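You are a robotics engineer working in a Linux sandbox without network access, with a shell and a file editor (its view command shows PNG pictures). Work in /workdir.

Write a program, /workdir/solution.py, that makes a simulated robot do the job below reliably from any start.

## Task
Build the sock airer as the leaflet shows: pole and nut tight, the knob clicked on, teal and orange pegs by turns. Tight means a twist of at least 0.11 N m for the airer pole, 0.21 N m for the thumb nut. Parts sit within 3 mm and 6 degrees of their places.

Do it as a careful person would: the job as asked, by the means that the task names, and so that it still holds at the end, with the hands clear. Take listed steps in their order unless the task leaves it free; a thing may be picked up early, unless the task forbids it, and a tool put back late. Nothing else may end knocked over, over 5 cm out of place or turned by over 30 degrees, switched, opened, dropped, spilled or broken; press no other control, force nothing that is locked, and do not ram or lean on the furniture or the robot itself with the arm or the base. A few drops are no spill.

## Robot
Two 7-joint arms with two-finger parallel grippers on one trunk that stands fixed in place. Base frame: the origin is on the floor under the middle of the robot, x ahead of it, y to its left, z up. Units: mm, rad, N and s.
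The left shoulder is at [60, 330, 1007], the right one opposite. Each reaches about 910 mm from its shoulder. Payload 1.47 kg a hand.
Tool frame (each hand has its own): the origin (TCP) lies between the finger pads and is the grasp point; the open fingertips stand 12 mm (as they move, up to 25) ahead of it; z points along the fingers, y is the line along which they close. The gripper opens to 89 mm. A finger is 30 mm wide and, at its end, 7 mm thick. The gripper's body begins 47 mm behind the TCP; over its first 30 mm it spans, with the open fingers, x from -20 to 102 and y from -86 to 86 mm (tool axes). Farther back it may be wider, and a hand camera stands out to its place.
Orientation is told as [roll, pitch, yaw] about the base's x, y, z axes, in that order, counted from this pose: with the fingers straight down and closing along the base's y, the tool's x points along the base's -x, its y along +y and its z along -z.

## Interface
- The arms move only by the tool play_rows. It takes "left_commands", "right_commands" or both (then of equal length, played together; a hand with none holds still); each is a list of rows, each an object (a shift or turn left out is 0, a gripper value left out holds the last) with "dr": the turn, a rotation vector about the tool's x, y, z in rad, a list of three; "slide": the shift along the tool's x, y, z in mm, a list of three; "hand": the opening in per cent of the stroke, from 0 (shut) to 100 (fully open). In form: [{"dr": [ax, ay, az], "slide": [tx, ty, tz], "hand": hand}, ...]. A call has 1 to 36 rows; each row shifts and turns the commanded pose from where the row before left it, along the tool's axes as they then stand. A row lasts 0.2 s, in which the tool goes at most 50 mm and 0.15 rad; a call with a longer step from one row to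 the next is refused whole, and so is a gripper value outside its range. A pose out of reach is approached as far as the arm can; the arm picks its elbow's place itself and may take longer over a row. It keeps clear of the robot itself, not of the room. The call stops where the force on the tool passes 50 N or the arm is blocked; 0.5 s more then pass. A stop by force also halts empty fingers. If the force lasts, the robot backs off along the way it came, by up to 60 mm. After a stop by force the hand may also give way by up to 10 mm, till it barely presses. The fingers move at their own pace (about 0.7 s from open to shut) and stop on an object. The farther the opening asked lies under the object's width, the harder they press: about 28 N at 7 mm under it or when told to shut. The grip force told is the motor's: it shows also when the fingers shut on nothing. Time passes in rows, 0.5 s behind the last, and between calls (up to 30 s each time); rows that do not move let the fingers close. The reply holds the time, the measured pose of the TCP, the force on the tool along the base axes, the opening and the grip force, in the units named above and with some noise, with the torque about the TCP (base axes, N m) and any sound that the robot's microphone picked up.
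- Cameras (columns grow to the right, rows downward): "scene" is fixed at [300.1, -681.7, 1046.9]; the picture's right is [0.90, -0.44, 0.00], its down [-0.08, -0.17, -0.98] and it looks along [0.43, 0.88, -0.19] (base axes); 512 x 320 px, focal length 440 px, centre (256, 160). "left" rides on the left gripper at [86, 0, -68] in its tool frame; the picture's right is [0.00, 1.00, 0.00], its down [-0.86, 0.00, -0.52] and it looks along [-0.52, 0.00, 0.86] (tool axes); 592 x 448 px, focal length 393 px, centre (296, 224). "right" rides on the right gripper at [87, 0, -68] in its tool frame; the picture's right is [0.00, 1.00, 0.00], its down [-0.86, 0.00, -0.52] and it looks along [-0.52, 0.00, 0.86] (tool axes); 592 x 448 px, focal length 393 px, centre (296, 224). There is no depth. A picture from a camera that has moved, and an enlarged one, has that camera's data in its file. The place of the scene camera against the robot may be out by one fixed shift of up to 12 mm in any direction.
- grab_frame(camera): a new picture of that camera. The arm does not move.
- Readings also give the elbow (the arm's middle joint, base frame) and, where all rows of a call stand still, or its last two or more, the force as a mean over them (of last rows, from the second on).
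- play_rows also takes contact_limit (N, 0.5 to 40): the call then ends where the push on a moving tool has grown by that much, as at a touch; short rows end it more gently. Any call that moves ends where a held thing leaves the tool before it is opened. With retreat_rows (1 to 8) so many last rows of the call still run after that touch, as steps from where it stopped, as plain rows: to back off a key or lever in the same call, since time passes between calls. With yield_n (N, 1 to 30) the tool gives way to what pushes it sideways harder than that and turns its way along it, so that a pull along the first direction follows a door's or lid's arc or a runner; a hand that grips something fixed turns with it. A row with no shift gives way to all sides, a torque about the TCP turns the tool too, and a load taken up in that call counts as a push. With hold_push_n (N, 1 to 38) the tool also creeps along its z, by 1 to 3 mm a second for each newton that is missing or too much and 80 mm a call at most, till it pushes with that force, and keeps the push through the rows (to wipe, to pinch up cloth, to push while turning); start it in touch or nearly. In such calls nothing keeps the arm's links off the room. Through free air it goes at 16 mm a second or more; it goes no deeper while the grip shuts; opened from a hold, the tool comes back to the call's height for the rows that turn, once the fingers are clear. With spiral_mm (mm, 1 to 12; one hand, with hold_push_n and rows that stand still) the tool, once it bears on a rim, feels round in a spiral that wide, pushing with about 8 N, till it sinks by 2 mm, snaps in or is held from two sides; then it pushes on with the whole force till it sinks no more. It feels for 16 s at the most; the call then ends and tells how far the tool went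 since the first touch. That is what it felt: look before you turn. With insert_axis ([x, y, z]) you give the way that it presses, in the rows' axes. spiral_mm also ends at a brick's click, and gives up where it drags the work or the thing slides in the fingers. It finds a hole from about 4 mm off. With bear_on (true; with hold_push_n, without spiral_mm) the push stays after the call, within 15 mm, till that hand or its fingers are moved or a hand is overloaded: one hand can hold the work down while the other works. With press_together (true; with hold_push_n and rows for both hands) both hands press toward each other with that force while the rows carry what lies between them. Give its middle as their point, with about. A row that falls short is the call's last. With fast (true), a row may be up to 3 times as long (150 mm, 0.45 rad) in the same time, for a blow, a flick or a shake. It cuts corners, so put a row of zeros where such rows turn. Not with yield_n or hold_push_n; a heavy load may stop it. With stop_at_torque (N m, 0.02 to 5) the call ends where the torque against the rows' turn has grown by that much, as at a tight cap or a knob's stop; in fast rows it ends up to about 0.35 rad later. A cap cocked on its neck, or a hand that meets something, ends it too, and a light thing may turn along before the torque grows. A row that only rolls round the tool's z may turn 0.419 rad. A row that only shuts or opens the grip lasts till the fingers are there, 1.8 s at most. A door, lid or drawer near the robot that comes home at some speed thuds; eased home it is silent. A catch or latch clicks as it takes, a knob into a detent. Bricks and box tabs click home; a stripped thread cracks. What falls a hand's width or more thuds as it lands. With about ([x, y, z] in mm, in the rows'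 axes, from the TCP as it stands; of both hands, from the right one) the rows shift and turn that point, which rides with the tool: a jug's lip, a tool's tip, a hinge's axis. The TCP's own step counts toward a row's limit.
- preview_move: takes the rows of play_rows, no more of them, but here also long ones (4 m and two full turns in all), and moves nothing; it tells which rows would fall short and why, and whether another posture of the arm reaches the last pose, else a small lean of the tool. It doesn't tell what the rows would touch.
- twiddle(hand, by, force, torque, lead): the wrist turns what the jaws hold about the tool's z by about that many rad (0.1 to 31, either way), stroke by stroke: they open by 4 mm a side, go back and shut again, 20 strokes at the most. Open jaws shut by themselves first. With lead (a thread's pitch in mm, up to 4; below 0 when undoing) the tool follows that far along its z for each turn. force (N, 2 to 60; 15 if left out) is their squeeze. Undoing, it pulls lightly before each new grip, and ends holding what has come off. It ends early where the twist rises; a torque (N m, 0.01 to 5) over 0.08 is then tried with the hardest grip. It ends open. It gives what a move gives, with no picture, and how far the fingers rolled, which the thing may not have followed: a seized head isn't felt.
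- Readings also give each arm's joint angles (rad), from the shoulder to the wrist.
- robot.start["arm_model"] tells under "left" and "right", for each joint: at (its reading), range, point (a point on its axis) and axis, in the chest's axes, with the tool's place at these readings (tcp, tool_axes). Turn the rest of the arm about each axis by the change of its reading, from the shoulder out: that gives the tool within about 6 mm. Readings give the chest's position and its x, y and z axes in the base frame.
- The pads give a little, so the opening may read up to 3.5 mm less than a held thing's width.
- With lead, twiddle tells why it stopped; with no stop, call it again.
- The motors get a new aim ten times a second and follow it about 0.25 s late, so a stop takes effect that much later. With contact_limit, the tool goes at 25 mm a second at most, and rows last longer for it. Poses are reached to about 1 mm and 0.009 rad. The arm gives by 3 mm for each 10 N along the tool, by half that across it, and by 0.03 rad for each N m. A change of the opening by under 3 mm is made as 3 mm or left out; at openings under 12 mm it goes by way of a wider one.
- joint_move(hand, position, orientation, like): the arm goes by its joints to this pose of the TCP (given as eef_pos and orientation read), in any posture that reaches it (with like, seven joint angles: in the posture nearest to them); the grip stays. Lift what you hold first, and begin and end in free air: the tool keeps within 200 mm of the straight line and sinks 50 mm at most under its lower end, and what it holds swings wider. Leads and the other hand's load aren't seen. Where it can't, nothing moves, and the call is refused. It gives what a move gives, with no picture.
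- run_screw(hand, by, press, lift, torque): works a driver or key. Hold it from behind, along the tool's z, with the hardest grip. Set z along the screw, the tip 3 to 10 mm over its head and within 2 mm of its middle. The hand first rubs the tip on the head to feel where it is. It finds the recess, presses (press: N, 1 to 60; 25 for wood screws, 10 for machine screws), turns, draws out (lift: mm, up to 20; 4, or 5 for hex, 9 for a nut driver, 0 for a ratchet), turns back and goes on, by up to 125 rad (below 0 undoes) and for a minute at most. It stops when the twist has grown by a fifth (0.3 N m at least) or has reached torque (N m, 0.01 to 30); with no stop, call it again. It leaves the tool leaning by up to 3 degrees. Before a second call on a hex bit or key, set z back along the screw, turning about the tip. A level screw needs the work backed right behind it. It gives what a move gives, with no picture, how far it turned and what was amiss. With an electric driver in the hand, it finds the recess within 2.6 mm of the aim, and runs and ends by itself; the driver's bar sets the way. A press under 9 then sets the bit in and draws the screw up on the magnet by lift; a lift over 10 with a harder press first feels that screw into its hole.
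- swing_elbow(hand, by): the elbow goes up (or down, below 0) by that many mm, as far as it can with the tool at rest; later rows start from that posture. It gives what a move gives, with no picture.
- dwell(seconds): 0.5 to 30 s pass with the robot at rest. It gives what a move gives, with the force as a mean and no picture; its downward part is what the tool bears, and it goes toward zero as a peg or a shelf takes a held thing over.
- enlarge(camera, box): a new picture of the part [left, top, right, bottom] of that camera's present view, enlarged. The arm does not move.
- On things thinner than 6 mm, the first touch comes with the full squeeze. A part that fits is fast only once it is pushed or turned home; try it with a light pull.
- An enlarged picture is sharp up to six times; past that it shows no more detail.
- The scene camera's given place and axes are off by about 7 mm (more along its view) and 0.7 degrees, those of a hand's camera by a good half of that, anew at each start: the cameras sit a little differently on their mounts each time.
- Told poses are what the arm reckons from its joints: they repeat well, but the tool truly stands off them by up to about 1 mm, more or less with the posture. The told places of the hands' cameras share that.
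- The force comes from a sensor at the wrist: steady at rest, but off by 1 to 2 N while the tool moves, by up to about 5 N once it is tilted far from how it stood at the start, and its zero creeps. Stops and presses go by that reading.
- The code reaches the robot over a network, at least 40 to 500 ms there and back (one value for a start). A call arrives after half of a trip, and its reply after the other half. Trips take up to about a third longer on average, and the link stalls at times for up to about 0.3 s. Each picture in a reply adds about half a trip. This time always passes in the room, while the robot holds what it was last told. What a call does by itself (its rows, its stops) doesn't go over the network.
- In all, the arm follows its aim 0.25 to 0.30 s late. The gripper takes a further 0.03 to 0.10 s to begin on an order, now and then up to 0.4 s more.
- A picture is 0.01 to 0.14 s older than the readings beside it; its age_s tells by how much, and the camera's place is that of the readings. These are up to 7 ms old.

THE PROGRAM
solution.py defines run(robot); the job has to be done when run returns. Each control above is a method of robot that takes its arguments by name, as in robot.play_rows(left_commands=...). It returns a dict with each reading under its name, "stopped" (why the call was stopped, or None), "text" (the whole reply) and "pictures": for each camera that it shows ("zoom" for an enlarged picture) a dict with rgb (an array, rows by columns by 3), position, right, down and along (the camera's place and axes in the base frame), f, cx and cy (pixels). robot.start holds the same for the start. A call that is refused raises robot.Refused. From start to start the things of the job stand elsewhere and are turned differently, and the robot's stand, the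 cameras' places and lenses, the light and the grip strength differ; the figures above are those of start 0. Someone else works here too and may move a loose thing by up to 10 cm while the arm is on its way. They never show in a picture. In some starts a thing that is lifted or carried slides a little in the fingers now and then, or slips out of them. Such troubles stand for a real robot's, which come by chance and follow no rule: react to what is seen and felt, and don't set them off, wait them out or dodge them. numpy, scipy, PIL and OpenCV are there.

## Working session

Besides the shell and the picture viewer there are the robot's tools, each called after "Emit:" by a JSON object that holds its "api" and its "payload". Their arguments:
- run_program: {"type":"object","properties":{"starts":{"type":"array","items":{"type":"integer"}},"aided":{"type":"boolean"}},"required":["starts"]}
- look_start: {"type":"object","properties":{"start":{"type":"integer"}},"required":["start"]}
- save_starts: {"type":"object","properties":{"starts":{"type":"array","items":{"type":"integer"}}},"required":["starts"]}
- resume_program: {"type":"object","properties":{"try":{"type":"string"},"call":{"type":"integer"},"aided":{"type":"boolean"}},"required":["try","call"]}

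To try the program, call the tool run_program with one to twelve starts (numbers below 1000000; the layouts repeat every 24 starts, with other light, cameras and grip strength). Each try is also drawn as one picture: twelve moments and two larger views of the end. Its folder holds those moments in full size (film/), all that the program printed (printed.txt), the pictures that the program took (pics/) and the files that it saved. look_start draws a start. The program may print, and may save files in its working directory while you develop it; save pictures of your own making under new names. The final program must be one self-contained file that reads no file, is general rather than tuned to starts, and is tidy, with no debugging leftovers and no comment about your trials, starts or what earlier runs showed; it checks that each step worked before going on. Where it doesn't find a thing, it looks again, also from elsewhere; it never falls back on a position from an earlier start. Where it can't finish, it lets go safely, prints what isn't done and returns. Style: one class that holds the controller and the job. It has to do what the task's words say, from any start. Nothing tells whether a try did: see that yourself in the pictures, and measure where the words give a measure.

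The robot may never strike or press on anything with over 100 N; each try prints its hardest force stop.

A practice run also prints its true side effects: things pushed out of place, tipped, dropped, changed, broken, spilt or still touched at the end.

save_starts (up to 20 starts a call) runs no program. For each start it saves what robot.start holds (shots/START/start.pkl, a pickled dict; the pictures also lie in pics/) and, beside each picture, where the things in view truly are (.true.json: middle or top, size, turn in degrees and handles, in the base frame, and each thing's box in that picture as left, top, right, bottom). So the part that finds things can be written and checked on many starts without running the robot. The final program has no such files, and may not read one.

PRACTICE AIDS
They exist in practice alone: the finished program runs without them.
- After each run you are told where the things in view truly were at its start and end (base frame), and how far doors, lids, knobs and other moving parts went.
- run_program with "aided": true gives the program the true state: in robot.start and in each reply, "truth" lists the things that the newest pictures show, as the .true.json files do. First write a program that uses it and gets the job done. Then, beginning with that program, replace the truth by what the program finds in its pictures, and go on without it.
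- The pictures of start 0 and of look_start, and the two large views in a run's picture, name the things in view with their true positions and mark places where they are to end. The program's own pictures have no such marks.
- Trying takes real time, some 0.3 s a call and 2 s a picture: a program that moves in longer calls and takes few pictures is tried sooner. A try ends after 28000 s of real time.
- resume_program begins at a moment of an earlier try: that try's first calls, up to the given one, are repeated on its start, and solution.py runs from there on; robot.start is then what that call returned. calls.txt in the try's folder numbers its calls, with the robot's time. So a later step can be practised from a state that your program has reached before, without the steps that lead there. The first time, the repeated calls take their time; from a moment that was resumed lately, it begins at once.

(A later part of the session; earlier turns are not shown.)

```bash
cd /workdir && cat dev/p3_control.py
```

```text
# ---------------------------------------------------------------- the controller and the job

def new_thing(kind, place, axes, state="loose"):
    """state: loose (upright, as laid out), stray (lying anyhow), held or fitted.

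    A held thing also has its hand, its width, its offset and turn in the tool's axes, the place it came from
    (home), and whether the hand holds it as it has to for fitting it (ready).
    """
    return SimpleNamespace(kind=kind, place=np.array(place, float), axes=axes, state=state)


def cloud_of(thing):
    return PARTS[thing.kind].shell @ thing.axes.T + thing.place


def eye_of(arm):
    return arm.place + ARM_LENGTH * arm.axes[:, 0]


def supports_under(things):
    """The pieces of the rack, the block and the tray, each with points on its top, placed by the parts on them."""
    pieces = []
    for kinds, boxes in SUPPORTS.items():
        group = [thing for kind in kinds for thing in things if thing.kind == kind and thing.state == "loose"]
        if len(group) > 2:
            centre = np.mean([thing.place for thing in group], axis=0)
            row = np.linalg.svd([thing.place - centre for thing in group])[2][0]
            ahead = -group[0].axes[:, 1] if "arm" in kinds else group[0].place - centre
            axes = yawed(bearing(row * np.sign(row @ ahead)))
            pieces += [SimpleNamespace(body=(centre, axes, np.array([(x, y, z)], float)), colour="wood" if z[1] >= 0 else None,
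                                       cloud=box_cloud([(x, y, (z[1], z[1]))], 8) @ axes.T + centre) for x, y, z in boxes]
    return pieces


class AirerBuilder:
    """Drives both arms through the leaflet's steps. A step that goes wrong raises RuntimeError and is tried anew."""

    def __init__(self, robot):
        self.robot = robot
        self.readings = dict(robot.start)
        chest = np.array(self.readings["chest position"], float)
        self.shoulder = {hand: chest + robot.start["arm_model"][hand]["point"][1] for hand in HANDS}
        self.aim = {hand: self.pose(hand)[1] for hand in HANDS}
        self.camera = {hand: self.camera_on_tool(hand) for hand in HANDS}
        self.mount = {hand: np.zeros(6) for hand in HANDS}
        self.things, self.supports = [], []
        self.held = None
        self.misses, self.last_seen = Counter(), {}
        self.clicked = self.retreating = False

    # ------------------------------------------------------------ readings

    def call(self, control, **arguments):
        reply = getattr(self.robot, control)(**arguments)
        self.readings.update(reply)
        self.clicked |= "snap" in reply["text"] or "click" in reply["text"]
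        if self.held is not None:
            position, axes = self.pose(self.held.hand)
            self.held.place, self.held.axes = position + axes @ self.held.offset, axes @ self.held.turn
            if self.width(self.held.hand) < self.held.width - 3.0:
                lost, self.held = self.held, None
                raise self.missed(lost, f"the {lost.kind} slipped out of the fingers", 2)
        if "leant on" in reply["text"] and not self.retreating:
            raise RuntimeError("an arm brushed against something")
        return reply

    def forget(self, thing, misses):
        """From two misses on, parts of a kind that turn up at new places are looked at closely: they may lie anyhow."""
        self.things = [other for other in self.things if other is not thing]
        self.misses[thing.kind] += misses
        self.last_seen[thing.kind] = thing.place

    def missed(self, thing, why, misses=1):
        self.forget(thing, misses)
        return RuntimeError(why)

    def pose(self, hand):
        angles = self.readings[f"{hand}_orientation"]
        return np.array(self.readings[f"{hand}_eef_pos"], float), Rotation.from_euler("xyz", angles).as_matrix() @ TOLD_ZERO

    def width(self, hand):
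        return float(self.readings[f"{hand}_grip_width"])

    def radial(self, hand, point):
        return bearing(point - self.shoulder[hand])

    def spare(self, hand, position, axes):
        return spare_reach(self.shoulder[hand], position, axes)

    def find(self, kind, state):
        return [thing for thing in self.things if thing.kind == kind and thing.state == state]

    # ------------------------------------------------------------ moving

    def follow(self, hand, poses, still=0, opening=None, **options):
        """Plays rows through the poses, counted from the measured position. Tells whether it got through."""
        position = self.pose(hand)[0]
        for start in range(0, len(poses), 32):
            rows, aim = [], self.aim[hand]
            for next_position, next_axes in poses[start:start + 32]:
                slide, turn = np.round(aim.T @ (next_position - position), 1), np.round(rotvec(aim.T @ next_axes), 3)
                rows.append({"slide": slide.tolist(), "dr": turn.tolist()})
                position, aim = position + aim @ slide, aim @ rot(turn)
            if opening is not None:
                rows[0]["hand"] = min(100.0, 100 * opening / STROKE)
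            self.aim[hand] = aim
            reply = self.call("play_rows", **{f"{hand}_commands": rows + [{"slide": [0, 0, 0]}] * still}, **options)
            if np.linalg.norm(rotvec(aim.T @ self.pose(hand)[1])) > 0.016:
                self.aim[hand] = self.pose(hand)[1]
            if reply["stopped"]:
                return False
        return True

    def glide(self, hand, position, axes=None, pace=20.0, **options):
        """A straight move of pace mm a row."""
        start, aim = self.pose(hand)[0], self.aim[hand]
        turn = np.zeros(3) if axes is None else rotvec(axes @ aim.T)
        count = int(max(np.linalg.norm(position - start) / pace, np.linalg.norm(turn) / 0.08)) + 1
        shares = np.arange(1, count + 1) / count
        return self.follow(hand, [(start + s * (position - start), rot(s * turn) @ aim) for s in shares], **options)

    def shift(self, hand, step, pace=15.0, **options):
        position, axes = self.pose(hand)
        return self.glide(hand, within_reach(self.shoulder[hand], position + step, axes, 2.0), pace=pace, **options)

    def settle(self, hand, position, axes, point=np.zeros(3), tolerance=0.6):
        """Goes to a pose in free air, and corrects until a point given in the tool's axes is over its place."""
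        self.glide(hand, position, axes, still=2)
        for _ in range(3):
            reached, reached_axes = self.pose(hand)
            error = position + axes @ point - reached - reached_axes @ point
            if np.hypot(*error[:2]) < tolerance and abs(error[2]) < 0.9:
                return
            self.shift(hand, error, still=2)
        if np.linalg.norm(error) > 2.5:
            raise RuntimeError(f"the {hand} hand doesn't reach its place")

    def grip(self, hand, opening):
        self.call("play_rows", **{f"{hand}_commands": [{"hand": min(100.0, 100 * opening / STROKE)}]})

    def clouds(self, without=None):
        things = [cloud_of(thing) for thing in self.things if thing.state != "held" and thing is not without]
        return things + [support.cloud for support in self.supports]

    def bodies(self, without=None):
        """What is known to be there, each as a colour that it may be mistaken by, and (origin, axes, boxes)."""
        things = [(PARTS[t.kind].colour, (t.place, t.axes, PARTS[t.kind].boxes)) for t in self.things if t is not without]
        return things + [(support.colour, support.body) for support in self.supports]

    def hand_body(self, hand):
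        return *self.pose(hand), gripper_boxes(self.width(hand))

    def gaps(self, hand, poses, width, clouds, load=None):
        """How near the hand (with its load) comes to each cloud of points in any of the poses."""
        gaps = np.full(len(clouds), 99.0)
        if not clouds:
            return gaps
        points, firsts = np.vstack(clouds), np.cumsum([0] + [len(cloud) for cloud in clouds[:-1]])
        boxes = gripper_boxes(width)
        for position, axes in poses:
            bodies = [(position, axes, boxes)]
            if load is not None:
                bodies.append((position + axes @ load.offset, axes @ load.turn, PARTS[load.kind].boxes))
            near = (points[:, 2] > min(lowest(*body) for body in bodies) - 30) & (
                np.linalg.norm(points - position + 100 * axes[:, 2], axis=1) < 300)
            distances = forearm_gaps(points, self.shoulder[hand], position, axes)
            distances[near] = np.min([distances[near]] + [box_gaps(points[near], *body) for body in bodies], 0)
            gaps = np.minimum(gaps, np.minimum.reduceat(distances, firsts))
        return gaps

    def route(self, hand, position, axes, height):
        """Poses that lead up to the height, across and down, with the wrist's roll kept inside its range."""
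        start = self.pose(hand)[0]
        (heading, lean), (last_heading, last_lean) = heading_and_lean(self.aim[hand]), heading_and_lean(axes)
        veer = wrap(self.radial(hand, position) - self.radial(hand, start))
        turn = veer + wrap(last_heading - self.radial(hand, position)) - wrap(heading - self.radial(hand, start))
        corners = [np.r_[start, heading, lean], np.r_[level(start, height), heading, lean],
                   np.r_[level(position, height), heading + turn, last_lean], np.r_[position, heading + turn, last_lean]]
        pace = 35.0 if self.held is None else 25.0
        poses = []
        for a, b in zip(corners, corners[1:]):
            count = max(np.linalg.norm((b - a)[:3]) / pace, (abs(b[3] - a[3]) + np.linalg.norm((b - a)[4:])) / 0.11)
            if count > 0.02:
                for share in np.interp(np.arange(1, int(count) + 3), [0, 1, int(count) + 1, int(count) + 2],
                                       np.array([0, 0.5, int(count) + 0.5, int(count) + 1]) / (int(count) + 1)):
                    x = a + share * (b - a)
                    tool = yawed(x[3]) @ rot(x[4:]) @ FINGERS_DOWN
                    poses.append((within_reach(self.shoulder[hand], x[:3], tool, 2.0), tool))
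        return poses

    def travel(self, hand, position, axes, opening=None):
        """Takes the hand to a pose over the lowest route that clears everything; the other hand makes room first."""
        if self.held is None or self.held.hand == hand:
            self.park(OTHER[hand])
        self.cross(hand, position, axes, opening)
        if self.wound(hand) > (1.3 if self.held is None else 2.4):
            self.park(hand)
            self.cross(hand, position, axes, opening)

    def cross(self, hand, position, axes, opening=None):
        position = within_reach(self.shoulder[hand], position, axes, 2.0)
        load = self.held if self.held is not None and self.held.hand == hand else None
        width, clouds = max(self.width(hand), opening or 0.0), self.clouds()
        if self.held is not None and load is None:
            clouds.append(cloud_of(self.held))
        other, other_axes, boxes = self.hand_body(OTHER[hand])
        clouds.append(box_cloud(boxes, 30) @ other_axes.T + other)
        ends = self.gaps(hand, [self.pose(hand), (position, axes)], width, clouds, load)
        best = None
        for height in max(self.pose(hand)[0][2], position[2]) + np.arange(0, 330, 30):
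            poses = self.route(hand, position, axes, height)
            lack = np.max(np.minimum(ends - 3, 25) - self.gaps(hand, poses, width, clouds, load), initial=0.0)
            if best is None or lack < best[0] - 1:
                best = lack, poses
            if lack <= 0:
                break
        if not self.follow(hand, best[1], still=2, opening=opening):
            raise RuntimeError(f"the {hand} hand was stopped on its way")

    def parking(self, hand):
        side = np.sign(self.shoulder[hand][1])
        return np.array([540.0, 30 + 530 * side, 1080.0]), attitude(0.4 * side, 0.1)

    def wound(self, hand):
        """How far the upper arm or the forearm has rolled out of the plain posture."""
        angles = self.readings[f"{hand}_joint angles"]
        return max(abs(angles[2]), abs(angles[4]) / 1.5)

    def park(self, hand):
        if np.linalg.norm(self.pose(hand)[0] - self.parking(hand)[0]) > 40:
            self.cross(hand, *self.parking(hand))
            if self.wound(hand) > 0.6:
                self.unwind(hand)

    def unwind(self, hand):
        """Parks the arm in its plain posture, with the camera on the far side of the hand."""
        position, axes = self.parking(hand)
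        for lift in (0, 15, 30):
            with suppress(self.robot.Refused):
                self.call("joint_move", hand=hand, position=(position + lift * UP).tolist(), like=PLAIN_POSTURE,
                          orientation=Rotation.from_matrix(axes @ TOLD_ZERO).as_euler("xyz").tolist())
                self.aim[hand] = axes
                return

    # ------------------------------------------------------------ looking

    def camera_on_tool(self, hand):
        view, (position, axes) = make_view(self.robot.start["pictures"][hand], np.zeros(6)), self.pose(hand)
        return SimpleNamespace(position=axes.T @ (view.position - position), axes=axes.T @ view.axes, focal=view.focal,
                               centre=view.centre, size=np.array(view.image.shape[1::-1], float))

    def look(self, hand, centre=None, radius=None):
        """A picture from the hand's camera, enlarged to what lies within radius of centre where these are given."""
        told, mount, (position, axes, boxes) = self.camera[hand], self.mount[hand], self.hand_body(hand)
        if centre is None:
            return make_view(self.call("grab_frame", camera=hand)["pictures"][hand], mount, (position, axes, boxes[:9]))
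        camera = SimpleNamespace(position=position + axes @ (told.position + told.axes @ mount[:3]),
                                 axes=axes @ told.axes @ rot(mount[3:]), focal=told.focal, centre=told.centre)
        half = told.size / 2 * np.clip(2 * radius / abs(pixel_size(camera, centre)) / told.size[1], 1 / 6, 1)
        middle = np.clip(project(camera, centre), half, told.size - half)
        box = [int(round(value)) for value in np.r_[middle - half, middle + half]]
        return make_view(self.call("enlarge", camera=hand, box=box)["pictures"]["zoom"], mount, (position, axes, boxes[:9]))

    def measure(self, hand, thing, focus, radius, search, spread, frame=UPRIGHT, pivot=None):
        """Looks closely at a thing's point focus, and fits the thing's pose to that picture."""
        view = self.look(hand, thing.place + thing.axes @ focus, radius)
        bodies = [body for _, body in self.bodies(thing) if apart(body[0], thing.place) < 200]
        return fit([view], thing.kind, thing.place, thing.axes, search, spread, frame, pivot, bodies)

    def sight(self, hand, thing, search=8.0, focus=None, radius=None):
        """Corrects the place of a thing that stands upright. Tells whether it was seen."""
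        part = PARTS[thing.kind]
        if focus is None:
            focus = np.array([48.0, 0, ARM_HEIGHT]) if thing.kind == "arm" else 0.7 * part.height * UP
            radius = search + (62.0 if thing.kind == "arm" else part.radius + 0.15 * part.height + 3)
        turn = {"arm": 0.08, "hub": 0.5}.get(thing.kind, 0.0)
        give = 2.0 if (thing.kind, thing.state) == ("arm", "fitted") else 0.0
        found = self.measure(hand, thing, focus, radius, [search, search, 0, 0, 0, turn], [20, 20, give, 0, 0, 2 * turn],
                             pivot=thing.place + thing.axes @ focus)
        if found.support >= 0.5:
            thing.place, thing.axes = level(found.place, thing.place[2]), found.axes
        return found.support >= 0.5

    def sight_held(self):
        """Measures how the held thing lies in the fingers; it may have slid or swung between the pads."""
        thing, part = self.held, PARTS[self.held.kind]
        position, axes = self.pose(thing.hand)
        focus, radius = {"arm": ([12.0, 0, 20], 32.0), "pole": (160.0 * UP, 24.0)}.get(
            thing.kind, (0.7 * part.height * UP, part.radius + 0.15 * part.height + 3))
        for slack in (1.0, 3.0):
            found = self.measure(thing.hand, thing, np.array(focus), radius + 5 * (slack - 1),
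                                 slack * np.array([4, 1 / slack, 4, 0, 0.1, 0]), slack * np.array([3, 1, 3, 0.01, 0.05, 0]),
                                 axes, position + (tip_ahead(part.width) - 6) * axes[:, 2])
            if found.support >= (0.72 if thing.kind == "pole" else 0.5):
                thing.place, thing.axes = found.place, found.axes
                thing.offset, thing.turn = axes.T @ (found.place - position), axes.T @ found.axes
                return True
        return False

    def survey(self):
        """Finds all loose parts, from further viewpoints too while any is missing."""
        viewpoints = [("left", (620, 130, 1150), -0.3, LOOK_DOWN), ("left", (640, 380, 1160), 0.0, LOOK_DOWN),
                      ("right", (650, -50, 1160), 0.2, 0.6), ("right", (690, -170, 1090), 0.3, 0.9)]
        further = [("right", (660, -200, 1120), 0.0, LOOK_DOWN), ("right", (560, -40, 1100), 0.5, 0.8),
                   ("left", (700, 480, 1090), 0.1, LOOK_DOWN), ("left", (700, 220, 1140), -0.2, 0.8)]
        views, hits, known = [], [], [thing for thing in self.things if thing.state == "loose"]
        for count, (hand, eye, heading, lean) in enumerate(viewpoints + further, 1):
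            axes = attitude(heading, lean)
            self.travel(hand, eye - axes @ self.camera[hand].position, axes, STROKE)
            views.append(self.look(hand))
            hits += [(kind, *hit) for kind, part in PARTS.items() if self.wanted(kind)
                     for hit in spot(views[-1], kind, level((690, 130), part.rest), (260, 540))
                     if not self.behind_airer(views[-1], part.paint @ yawed(hit[2]).T + hit[1])]
            if count >= len(viewpoints):
                leads = self.take_stock(hits, known)
                if not any(map(self.missing, PARTS)):
                    return
        for kind in PARTS if all(mount.any() for mount in self.mount.values()) else ():
            self.search(kind, views, [(middle, axes) for other, middle, axes in leads if other == kind])

    def behind_airer(self, view, points):
        hidden = [screened(view.position, points, t.place, t.axes, PARTS[t.kind].boxes) for t in self.things if t.state == "fitted"]
        return np.any(hidden, axis=0).mean() > 0.5

    def wanted(self, kind):
        return PARTS[kind].count - len(self.find(kind, "fitted")) - len(self.find(kind, "held"))

    def missing(self, kind):
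        return PARTS[kind].count > sum(thing.kind == kind for thing in self.things)

    def take_stock(self, hits, known):
        """Replaces the loose things by the best supported hits that don't overlap. Gives the hits that are in doubt."""
        self.things = [thing for thing in self.things if thing.state in ("fitted", "held")]
        weighed, leads = [], []
        for kind, score, place, yaw in hits:
            agreeing = sum(hit[1] for hit in hits if hit[0] == kind and apart(hit[2], place) < 12) - score
            weighed.append((score + 0.15 * agreeing, new_thing(kind, place, yawed(yaw))))
        for weight, thing in sorted(weighed, key=lambda pair: -pair[0]):
            middle = thing.place + thing.axes @ PARTS[thing.kind].paint.mean(0)
            under = {other.state for other in self.things if np.min(np.linalg.norm(cloud_of(other) - middle, axis=1)) < 16}
            if weight > 0.62 and "loose" not in under and self.missing(thing.kind):
                unmoved = any(old.kind == thing.kind and apart(old.place, thing.place) < 7 for old in known)
                if not under and (unmoved or self.misses[thing.kind] < 2 or thing.kind == "foot"):
                    self.things.append(thing)
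                else:
                    leads.append((thing.kind, thing.place + thing.axes @ middle_of(thing.kind), thing.axes))
        return leads

    def loose(self, kind):
        """The parts of that kind that are still to be taken."""
        if not self.find(kind, "loose") + self.find(kind, "stray"):
            raise RuntimeError(f"no loose {kind} is to be seen")
        return self.find(kind, "loose") + self.find(kind, "stray")

    def calibrate(self, hand):
        """Finds how the hand's camera truly sits, from views of the hub from several sides."""
        hub = self.loose("hub")[0]
        top, radial = hub.place + HUB_HEIGHT * UP, self.radial(hand, hub.place)
        self.mount[hand] = np.zeros(6)
        sightings = []
        for distance, roll, lean, aside in ((190, 0, 0.7, 0), (110, 0, 0.5, 0), (110, 1.5, 0.5, 0), (110, -1.5, 0.5, 0),
                                            (85, -0.3, 0.35, 0.4)):
            axes = attitude(radial + roll, lean, radial + aside)
            position = top - distance * axes[:, 2]
            while self.gaps(hand, [(position, axes)], STROKE, self.clouds()).min() < 25:
                position = position - 10 * axes[:, 2]
            self.travel(hand, position, axes, STROKE)
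            self.call("dwell", seconds=0.6)
            view = self.look(hand, top, 52.0)
            hits = spot(view, "hub", hub.place, 30, 1.5, 0.3)
            if hits:
                found = fit([view], "hub", hits[0][1], yawed(hits[0][2]), [2, 2, 16, 0, 0, 0], [9, 9, 30, 0.02, 0.02, 0.2],
                            np.c_[view.axes[:, 0], np.cross(unit(view.position - top), view.axes[:, 0]),
                                  unit(view.position - top)], hits[0][1] + HUB_HEIGHT * UP)
                sightings += [found] if found.support > 0.7 else []
        mount, misfit = fit_mount(sightings) if len(sightings) >= 4 else (None, np.inf)
        if misfit > 0.5:
            raise RuntimeError(f"the {hand} camera's views of the hub don't agree")
        self.mount[hand] = mount
```

```bash
cd /workdir && cat dev/p4_take.py dev/p6_steps.py
```

```text
    # ------------------------------------------------------------ taking and placing

    def strain(self, hand, positions, axes):
        """The cost of the arm's stretch and the wrist's roll at those positions; infinite where they are too much."""
        spare = min(self.spare(hand, position, axes) for position in positions)
        roll = abs(wrap(heading_and_lean(axes)[0] - self.radial(hand, positions[0])))
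        return np.inf if spare < 3 or roll > 2.95 else (max(45 - spare, 0) / 20) ** 2 + (roll / 0.8) ** 2

    def crowding(self, hand, positions, axes, width, clouds, load=None):
        """The cost of how near the hand comes to things at those positions."""
        gaps = self.gaps(hand, [(position, axes) for position in positions], width, clouds, load)
        return np.sum((np.maximum(14 - gaps, 0) / 4) ** 2) + 50 * np.sum(np.maximum(3 - gaps, 0))

    def awkwardness(self, hand, position, axes, width, clouds, rise):
        """The cost of bringing the hand straight down to a pose from rise above it."""
        strain = self.strain(hand, [position, position + rise * UP], axes)
        column = position + np.outer((0, 25, 55, 100), UP)
        if strain == np.inf or not clouds:
            return strain
        points = np.vstack(clouds)
        forearm = forearm_gaps(points[points[:, 2] > SEAT["bush"]], self.shoulder[hand], position, axes).min(initial=99)
        return strain + self.crowding(hand, column, axes, width, clouds) + (max(70 - forearm, 0) / 20) ** 2

    def pick_pose(self, hand, thing, lean):
        """The least awkward pose in which to take a thing that is about upright, as (cost, position, axes)."""
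        part, (offset, turn) = PARTS[thing.kind], grasp(thing.kind, lean)
        if thing.kind == "arm":
            pivot = level((offset[0], 0), part.bite + 5)
            rolls = [rot([roll, 0, 0]) for roll in np.arange(-0.25, 0.26, 0.05)]
            options = [(100 * np.sum(rotvec(roll) ** 2), thing.place + thing.axes @ (pivot + roll @ (offset - pivot)),
                        thing.axes @ roll @ turn) for roll in rolls]
        else:
            frames = rot(swing(UP, thing.axes[:, 2])) @ yawed(self.radial(hand, thing.place) + np.arange(-1.5, 1.51, 0.15))
            options = [(0.0, thing.place + frame @ offset, frame @ turn) for frame in frames]
        clouds = [cloud for cloud in self.clouds(thing) if cloud[:, 2].max() > cloud_of(thing)[:, 2].min() + part.bite]
        boxes = gripper_boxes(part.width + part.play)
        return min(((cost + self.awkwardness(hand, position, axes, part.width + part.play, clouds, 25)
                     + 50 * max(TABLE + 1 - lowest(position, axes, boxes), 0), position, axes)
                    for cost, position, axes in options), key=lambda option: option[0])

    def put_pose(self, hand, kind, offset, turn, goal, yaws=None, rise=30.0):
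        """The least awkward way to set down a part that the tool holds at offset and turn, as (cost, part's yaw)."""
        if yaws is None:
            yaws = self.radial(hand, goal) - heading_and_lean(turn)[0] + np.arange(-1.5, 1.51, 0.15)
        clouds = [cloud for cloud in self.clouds() if apart(cloud.mean(0), goal) > 3 or kind == "arm"]
        return min((self.awkwardness(hand, goal + yawed(yaw) @ offset, yawed(yaw) @ turn, PARTS[kind].width + 8, clouds, rise),
                    yaw) for yaw in yaws)

    def ways(self, kind, goal, rise=30.0):
        """The hands and leans with which a part can be set down at goal, as (cost, (hand, lean))."""
        if kind == "arm":
            return [(0.0, ("left", 0.0))]
        return [(1.5 * rank + 3 * sum(self.misses[kind, hand, other] for other in PARTS[kind].leans + (lean,))
                 + self.put_pose(hand, kind, *grasp(kind, lean), goal, None, rise)[0], (hand, lean))
                for rank, lean in enumerate(PARTS[kind].leans) for hand in HANDS]

    def plan(self, things, ways):
        """Chooses one of the upright things and one of the ways to take it by, as (cost, (hand, thing, lean))."""
        return cheapest([(cost, (hand, thing, lean)) for cost, (hand, lean) in ways for thing in things if thing.axes[2, 2] > 0.9],
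                        lambda option: self.pick_pose(*option)[0])

    def take(self, hand, thing, lean):
        """Looks at the thing from close by, grips it and lifts it clear."""
        part = PARTS[thing.kind]
        _, position, axes = self.pick_pose(hand, thing, lean)
        expected, laid_out = thing.place, thing.state == "loose"
        self.misses[thing.kind, hand, lean] += 1
        self.travel(hand, position + 75 * UP, axes, STROKE)
        if not self.sight(hand, thing) or apart(thing.place, expected) > 9:
            raise self.missed(thing, f"the {thing.kind} isn't where it was")
        _, position, axes = self.pick_pose(hand, thing, lean)
        self.grip(hand, part.width + part.play)
        clear = min(part.height - part.bite + 8, 25.0)
        self.settle(hand, position + clear * UP, axes, tolerance=0.8)
        self.close_on(hand, thing, position, part.width, part.play, UP)
        self.misses[thing.kind, hand, lean] -= 1
        if thing.kind == "arm":
            self.hold(hand, thing, *grasp("arm", 0.0))
        thing.ready, thing.home = True, thing.place if laid_out else None
        self.shift(hand, {"foot": 12, "teal peg": 45, "orange peg": 45}.get(thing.kind, 28) * UP, 6.0)

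    def close_on(self, hand, thing, position, width, play, back):
        """Feels the last way to the position, against the direction back, and grips the thing there."""
        self.shift(hand, (position - self.pose(hand)[0]) @ back * back, 3.0, contact_limit=5.0)
        if (self.pose(hand)[0] - position) @ back > 2.5:
            self.shift(hand, 40 * back)
            raise self.missed(thing, f"the fingers met something at the {thing.kind}")
        self.grip(hand, 0.0)
        if not width - 4 < self.width(hand) < width + 2:
            self.grip(hand, width + play)
            self.shift(hand, 40 * back)
            raise self.missed(thing, f"the fingers missed the {thing.kind}")
        position, axes = self.pose(hand)
        self.hold(hand, thing, thing.axes.T @ (position - thing.place), thing.axes.T @ axes)

    def hold(self, hand, thing, offset, turn):
        """Notes that the hand has the thing, with the tool at offset and turn in the thing's axes."""
        thing.state, thing.hand, thing.width, self.held = "held", hand, self.width(hand), thing
        thing.offset, thing.turn = -turn.T @ offset, turn.T

    def grasp_now(self):
        """The tool's position and axes in the held thing's axes."""
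        return -self.held.turn.T @ self.held.offset, self.held.turn.T

    def fetch(self, kind, goal, rise=30.0):
        """Gets a part of that kind into a hand, held such that it can be fitted at goal. Returns it and the hand."""
        if self.held is not None and self.held.kind != kind:
            self.put_back()
        ways = self.ways(kind, goal, rise)
        for _ in range(9):
            if self.held is None:
                self.pick_up(self.loose(kind), ways, goal)
            elif self.held.ready:
                return self.held, self.held.hand
            elif not self.hand_over(ways):
                self.lay_down()
        raise RuntimeError(f"the {kind} can't be got the right way up")

    def pick_up(self, things, ways, goal):
        """Takes one of the things; strays go first, as they may lie on others, and arms go from the airer outward."""
        for stray in (thing for thing in things if thing.state == "stray"):
            cost, plan = self.plan([stray], ways)
            if cost < 45:
                return self.take(*plan)
            if self.snatch(stray, ways):
                return None
        things = sorted((thing for thing in things if thing.state == "loose"), key=lambda thing: apart(thing.place, goal))
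        plan = self.plan(things[:1] if things and things[0].kind == "arm" else things, ways)[1]
        if plan is not None:
            return self.take(*plan)
        if not (things and self.snatch(things[0], ways)):
            raise RuntimeError("no hand can get at the part")
        return None

    def let_go(self, hand, opening, state="loose", rise=45.0):
        if self.held is not None:
            self.held.state, self.held = state, None
        self.grip(hand, opening)
        self.shift(hand, rise * UP, 8.0)

    def carrying_pose(self, place, yaw):
        """The tool's pose that has the held thing upright at that place and yaw."""
        axes = yawed(yaw) @ self.held.turn.T
        return place - axes @ self.held.offset, axes

    def lower(self, height, pace=1.5, limit=6.0):
        """Lowers the held thing straight down to the height, or until it touches. Tells how far above it is."""
        self.shift(self.held.hand, (height - 2.0 - self.held.place[2]) * UP, pace, contact_limit=limit)
        return self.held.place[2] - height

    def insert(self, goal, yaw, entry, slack=1.5):
        """Lines the held thing up over goal and lowers it from the height entry, feeling round where it catches."""
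        thing, hand = self.held, self.held.hand
        self.glide(hand, *self.carrying_pose(level(goal, max(entry + 4, thing.place[2])), yaw))
        self.settle(hand, *self.carrying_pose(level(goal, entry + 3), yaw), thing.offset)
        nudges = [toward(k * 0.8 * np.pi) for k in range(5)]
        while self.lower(goal[2]) > slack:
            if not nudges:
                raise RuntimeError(f"the {thing.kind} doesn't go home")
            self.shift(hand, 2 * UP)
            self.shift(hand, level(goal + nudges.pop(0) - thing.place, 0))

    def hover(self, goal, entry, back, yaws=None):
        """Brings the held thing over and a little behind goal, where the camera sees both, and measures its grip."""
        thing, hand = self.held, self.held.hand
        cost, yaw = self.put_pose(hand, thing.kind, *self.grasp_now(), goal, yaws, entry - goal[2] + 5)
        position, axes = self.carrying_pose(level(goal, entry + (20 if thing.kind == "arm" else 10)), yaw)
        for further in (0, 20, 40) if cost < np.inf else ():
            self.travel(hand, position - (back + further) * toward(heading_and_lean(axes)[0]) + further * UP, axes)
            self.call("dwell", seconds=0.6)
            if self.sight_held():
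                return yaw
        thing.ready = False
        raise RuntimeError(f"the {thing.kind} doesn't lie well in the fingers")

    def sight_airer(self, hand, kind, thing=None):
        """Measures the fitted part that the next one goes on or into, and moves the whole airer along with it."""
        thing = thing or self.find(kind, "fitted")[0]
        before = thing.place
        focus, radius = {"foot": (28 * UP, 20.0), "pole": (176 * UP, 18.0), "hub": (HUB_HEIGHT * UP, 36.0),
                         "disc": (10 * UP, 32.0), "nut": (14 * UP, 22.0),
                         "arm": (np.array([ARM_LENGTH - 8, 0, ARM_HEIGHT]), 30.0)}[kind]
        if not self.sight(hand, thing, 6.0, focus, radius):
            raise RuntimeError(f"the airer's {kind} isn't where it was")
        if kind != "arm":
            for other in self.things:
                if other.state == "fitted" and other is not thing:
                    other.place = other.place + thing.place - before
        return thing

    def site(self, kind):
        return level(self.find("foot", "fitted")[0].place, SEAT[kind])

    def set_down(self, place, state="loose"):
        thing, hand = self.held, self.held.hand
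        yaw = self.put_pose(hand, thing.kind, *self.grasp_now(), place)[1]
        self.travel(hand, *self.carrying_pose(place + (12 if place[2] == TABLE else 40) * UP, yaw))
        self.lower(place[2] - 2)
        self.let_go(hand, PARTS[thing.kind].width + PARTS[thing.kind].play, state)
        thing.place, thing.axes = level(thing.place, place[2]), yawed(yaw)

    def put_back(self):
        """Puts the held thing back where it stood on the table or tray, or else on a clear spot."""
        if self.held is not None:
            if self.held.ready and self.held.home is not None:
                self.set_down(self.held.home)
            else:
                self.lay_down()

    # ------------------------------------------------------------ the leaflet's steps

    def get_ready(self):
        for hand in HANDS:
            self.unwind(hand)
        self.survey()
        for hand in reversed(HANDS):
            if not self.mount[hand].any():
                self.calibrate(hand)
        self.survey()
        self.supports = supports_under(self.things)

    def choose_site(self):
        """A place for the foot that both hands reach well, with room for the airer's arms."""
        foot = self.loose("foot")[0]
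        small = [thing for thing in self.things if thing.kind in ("hub", "nut", "knob")]
        fixed = np.vstack([cloud_of(t) for t in self.things if t is not foot and all(t is not s for s in small)]
                          + [support.cloud for support in self.supports])

        def cost(site):
            room = np.min(np.linalg.norm((fixed - site)[:, :2], axis=1))
            left, right = (apart(site, self.shoulder[hand]) for hand in HANDS)
            return (max(140 - room, 0) / 25) ** 2 + 100 * (room < 88) + 3 * len(self.in_the_way(site)) + (
                max(left - 570, 0) / 25) ** 2 + (max(right - 760, 0) / 30) ** 2 + (
                max(590 - site[0], 0) / 10) ** 2 + apart(site, foot.place) / 200

        return min(grid_around((620, 190, TABLE), (50, 110), 10), key=cost)

    def in_the_way(self, site):
        room = {"hub": 130, "nut": 185, "knob": 185}
        return [t for t in self.things if t.state != "fitted" and apart(t.place, site) < room.get(t.kind, 0)]

    def place_foot(self):
        """Moves the foot to the site, having first moved aside the small parts that lie there."""
        self.put_back()
        site = self.choose_site()
        for thing in self.in_the_way(site):
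            others = np.vstack(self.clouds(thing))[:, :2]
            aside = min((place for place in grid_around((610, 0, TABLE), (80, 140), 10) if apart(place, site) > 200),
                        key=lambda place: apart(place, thing.place) + 8 * max(
                            75 - np.linalg.norm(others - place[:2], axis=1).min(), 0))
            self.pick_up([thing], self.ways(thing.kind, aside), aside)
            if thing.ready:
                self.set_down(aside)
            else:
                self.lay_down()
        self.fetch("foot", site)
        self.set_down(site, "fitted")

    def fit_pole(self):
        if not self.find("pole", "fitted"):
            stud = TABLE + PARTS["foot"].height
            pole, hand = self.fetch("pole", self.site("pole"))
            yaw = self.hover(self.site("pole"), stud, 105.0)
            self.sight_airer(hand, "foot")
            self.insert(self.site("pole") + THREAD["pole"] * UP, yaw, stud, 3.5)
            self.let_go(hand, 36.0, "fitted", 75.0)
            pole.place, pole.axes = self.site("pole") + THREAD["pole"] * UP, UPRIGHT
        self.screw("pole", POLE_TIP - 14, [0.06] * 4)
        self.tighten_pole()

    def screw(self, kind, height, torques):
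        """Grips a part that sits on its thread from above, and turns it until it holds one of the torques."""
        hand, thing = "left", self.find(kind, "fitted")[0]
        axes = attitude(self.radial(hand, thing.place))
        self.travel(hand, level(thing.place, POLE_TIP + 50) - 30 * axes[:, 0], axes, PARTS[kind].width + 30)
        self.call("dwell", seconds=0.6)
        self.settle(hand, level(self.sight_airer(hand, kind).place, POLE_TIP + 36), axes)
        if not self.shift(hand, (height - self.pose(hand)[0][2]) * UP, 4.0, contact_limit=5.0):
            raise RuntimeError(f"the fingers met something at the {kind}")
        for torque in torques:
            reply = self.call("twiddle", hand=hand, by=25.0, force=60.0, torque=torque, lead=PITCH)
            self.aim[hand] = self.pose(hand)[1]
            if "rose to the torque" in reply["text"]:
                break
        else:
            raise RuntimeError(f"the {kind} doesn't come tight")
        self.let_go(hand, PARTS[kind].width + 20, rise=50.0)
        thing.place = self.site(kind)

    def tighten_pole(self):
        """Swings the hand round the pole's thick part, where the pads hold more twist, and tries that it stands firm."""
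        hand, position = "left", level(self.site("pole"), 845.0)
        axes = attitude(self.radial(hand, position), 1.15)

        def turn(angle, pace, **options):
            self.grip(hand, 0.0)
            here = self.pose(hand)[0]
            turns = yawed(-np.arange(pace, angle, pace))
            went = self.follow(hand, [(here, turned @ self.aim[hand]) for turned in turns], **options)
            self.grip(hand, 36.0)
            return went

        self.travel(hand, position - 65 * axes[:, 2], axes, 45.0)
        for _ in range(3):
            self.settle(hand, position, axes)
            turn(0.46, 0.03)
            self.settle(hand, position, axes)
            firm = not turn(0.15, 0.01, stop_at_torque=0.15)
            if firm:
                break
        self.shift(hand, -65 * self.pose(hand)[1][:, 2])
        if not firm:
            raise RuntimeError("the pole doesn't come tight")

    def thread_on(self, kind, target="pole", slack=2.5):
        """Slips a part with a bore over the pole, lining it up by the fitted part that is named as target."""
        if self.find(kind, "fitted"):
            return
        goal = self.site(kind) + THREAD.get(kind, 0.0) * UP
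        thing, hand = self.fetch(kind, goal, POLE_TIP - goal[2] + 8)
        yaws = self.radial("left", goal) + np.pi / 6 + np.arange(6) * np.pi / 3 if kind == "hub" else None
        yaw = self.hover(goal, POLE_TIP, PARTS[kind].radius + (32 if target == "disc" else 20), yaws)
        goal = level(self.sight_airer(hand, target).place, goal[2])
        self.insert(goal, yaw, POLE_TIP, slack)
        self.let_go(hand, thing.width + 10, "fitted", POLE_TIP - goal[2] + 20)
        thing.place, thing.axes = goal, yawed(yaw)

    def fit_arm(self):
        """Puts an arm into the free socket that keeps the loose hub best balanced."""
        thing, hand = self.fetch("arm", self.site("arm"))
        hub, top = self.find("hub", "fitted")[0], SEAT["hub"] + HUB_HEIGHT
        before = bearing(hub.axes[:, 0])
        taken = [bearing(arm.axes[:, 0]) for arm in self.find("arm", "fitted")]
        sockets = [yaw for yaw in before + np.arange(6) * np.pi / 3 if all(abs(wrap(yaw - other)) > 0.5 for other in taken)]
        imbalance = sum(map(toward, taken), 0.1 * unit(thing.place - hub.place))
        yaw = min(sockets, key=lambda yaw: toward(yaw) @ imbalance)
        self.hover(self.site("arm") + SOCKET_RADIUS * toward(yaw), top, 27.0, [yaw])
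        turned = wrap(bearing(self.sight_airer(hand, "hub").axes[:, 0]) - before)
        for arm in self.find("arm", "fitted"):
            arm.axes = yawed(turned) @ arm.axes
            arm.place = self.site("arm") + SOCKET_RADIUS * arm.axes[:, 0]
        goal = self.site("arm") + SOCKET_RADIUS * toward(yaw + turned)
        self.insert(goal, yaw + turned, top, 3.0)
        self.let_go(hand, 20.0, "fitted", 50.0)
        thing.place, thing.axes = goal, yawed(yaw + turned)

    def fit_arms(self):
        while len(self.find("arm", "fitted")) < 6:
            self.fit_arm()
            if len(self.find("arm", "fitted")) == 6:
                self.inspect()

    def fit_nut(self):
        self.thread_on("nut", "disc", 3.5)
        height = SEAT["nut"] + THREAD["nut"] + 3 + tip_ahead(PARTS["nut"].width)
        self.screw("nut", height, [0.29] * 5 + [0.26])
        self.inspect()

    def fit_knob(self):
        """Sets the knob on the pole's tip and presses it with shut fingers until it is heard to click."""
        self.clicked &= bool(self.find("knob", "fitted"))
        self.thread_on("knob", "nut", 5.0)
        hand, top = "left", self.site("knob") + (PARTS["knob"].height + tip_ahead(0.0)) * UP
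        axes = attitude(self.radial(hand, top))
        self.travel(hand, top + 20 * UP, axes, 0.0)
        self.settle(hand, top + 10 * UP, axes)
        touched = not self.shift(hand, -16 * UP, 1.5, contact_limit=4.0)
        for force in (20.0, 30.0, 38.0) if touched else ():
            self.follow(hand, [(self.pose(hand)[0], self.aim[hand])], still=12, hold_push_n=force)
            if self.clicked:
                break
        self.shift(hand, 50 * UP)
        if not (touched and self.clicked):
            raise RuntimeError("the knob doesn't click on")

    def fit_peg(self):
        """Puts a peg into the next free eye round the airer, of the other colour than the one before it."""
        arms = sorted(self.find("arm", "fitted"), key=lambda arm: bearing(arm.axes[:, 0]))
        fitted = [next((kind for kind in PEGS for peg in self.find(kind, "fitted") if apart(peg.place, eye_of(arm)) < 30), None)
                  for arm in arms]
        index = min((k for k in range(6) if fitted[k] is None), key=lambda k: fitted[k - 1] is None)
        arm, kind = arms[index], PEGS[fitted[index - 1] == PEGS[0]]
        top = SEAT[kind] + PEG_SHANK
        thing, hand = self.fetch(kind, level(eye_of(arm), SEAT[kind]), PEG_SHANK + 10)
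        yaw = self.hover(level(eye_of(arm), SEAT[kind]), top, 45.0)
        goal = level(eye_of(self.sight_airer(hand, "arm", arm)), SEAT[kind])
        self.insert(goal, yaw, top, 3.0)
        self.let_go(hand, thing.width + 10, "fitted", 40.0)
        thing.place, thing.axes = goal, UPRIGHT

    def fit_pegs(self):
        while any(self.wanted(kind) for kind in PEGS) or self.held is not None:
            self.fit_peg()
            if not any(self.wanted(kind) for kind in PEGS):
                self.inspect()

    # ------------------------------------------------------------ checking and recovering

    def inspect(self):
        """Looks down on the airer to see where it stands, how it is turned and which arms and pegs it has."""
        hand = "right" if self.held is not None and self.held.hand == "left" else "left"
        for height, roll in ((1190, 0.0), (1190, 0.4), (1230, -0.4)):
            axes = attitude(self.radial(hand, self.site("foot")) + roll, LOOK_DOWN)
            eye = level(self.site("foot"), height)
            self.travel(hand, eye - axes @ self.camera[hand].position, axes, STROKE)
            view = self.look(hand)
            hits = spot(view, "foot", self.site("foot"), 160, least=0.35)
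            moved = hits[0][1] - self.site("foot") if hits else None
            if hits and np.linalg.norm(moved) > 3.5:
                for thing in self.things:
                    thing.place = thing.place + moved * (thing.state == "fitted")
            if hits and np.linalg.norm(moved) < 30:
                break
        else:
            raise RuntimeError("the airer can't be made out")
        if self.find("hub", "fitted"):
            self.things = [t for t in self.things if t.state != "fitted" or t.kind not in PEGS + ("arm",)]
            for yaw in arm_yaws(view, self.site("arm"), -1.0 if self.find("disc", "fitted") else 0.4):
                arm = new_thing("arm", self.site("arm") + SOCKET_RADIUS * toward(yaw), yawed(yaw), "fitted")
                self.find("hub", "fitted")[0].axes = arm.axes
                peg = peg_in(view, arm) if self.find("knob", "fitted") else None
                self.things += [arm, new_thing(peg, level(eye_of(arm), SEAT[peg]), UPRIGHT, "fitted")] if peg else [arm]

    def draw_clear(self):
        """Lifts both hands straight out of whatever they are at, and parks them. A part caught on its thread stays there."""
        for hand in sorted(HANDS, key=lambda hand: self.pose(hand)[0][2]):
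            self.aim[hand], self.retreating = self.pose(hand)[1], True
            if self.pose(hand)[0][2] < 1040:
                if self.held is None or self.held.hand != hand:
                    self.grip(hand, self.width(hand) + 10)
                elif self.held.kind in THREAD and not self.shift(hand, 15 * UP, 3.0, contact_limit=7.0):
                    self.let_go(hand, self.held.width + 14, "fitted")
                self.shift(hand, (1050 - self.pose(hand)[0][2]) * UP, 10.0)
            self.retreating = False
            self.park(hand)

    def recover(self):
        self.draw_clear()
        if self.find("foot", "fitted"):
            self.inspect()
        if self.held is None:
            self.survey()

    def attempt(self, name, step):
        """Tries a step until it works, for as long as the tries get further. Tells whether it was done."""
        failures, progress = 0, None
        while failures < 6:
            try:
                if progress is not None:
                    self.recover()
                step()
                return True
            except (RuntimeError, self.robot.Refused) as setback:
                print(f"Setback while trying to {name}: {setback}.")
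                fitted = sum(thing.state == "fitted" for thing in self.things)
                failures = 1 if progress is None or fitted > progress else failures + 1
                progress = max(fitted, progress or 0)
        return False

    def clear_hands(self):
        self.draw_clear()
        self.put_back()
        self.draw_clear()

    def steps(self):
        return [("find the parts", self.get_ready), ("place the foot", self.place_foot), ("screw on the pole", self.fit_pole),
                ("fit the bush", lambda: self.thread_on("bush")), ("fit the hub", lambda: self.thread_on("hub")),
                ("fit the arms", self.fit_arms), ("fit the disc", lambda: self.thread_on("disc")),
                ("screw on the nut", self.fit_nut), ("click on the knob", self.fit_knob), ("fit the pegs", self.fit_pegs)]

    def build(self):
        steps = self.steps()
        while steps and self.attempt(*steps[0]):
            steps.pop(0)
        self.attempt("clear the hands", self.clear_hands)
        print("Not done: " + ", ".join(name for name, _ in steps) + "." if steps else "The sock airer is built.")


def run(robot):
    AirerBuilder(robot).build()
```

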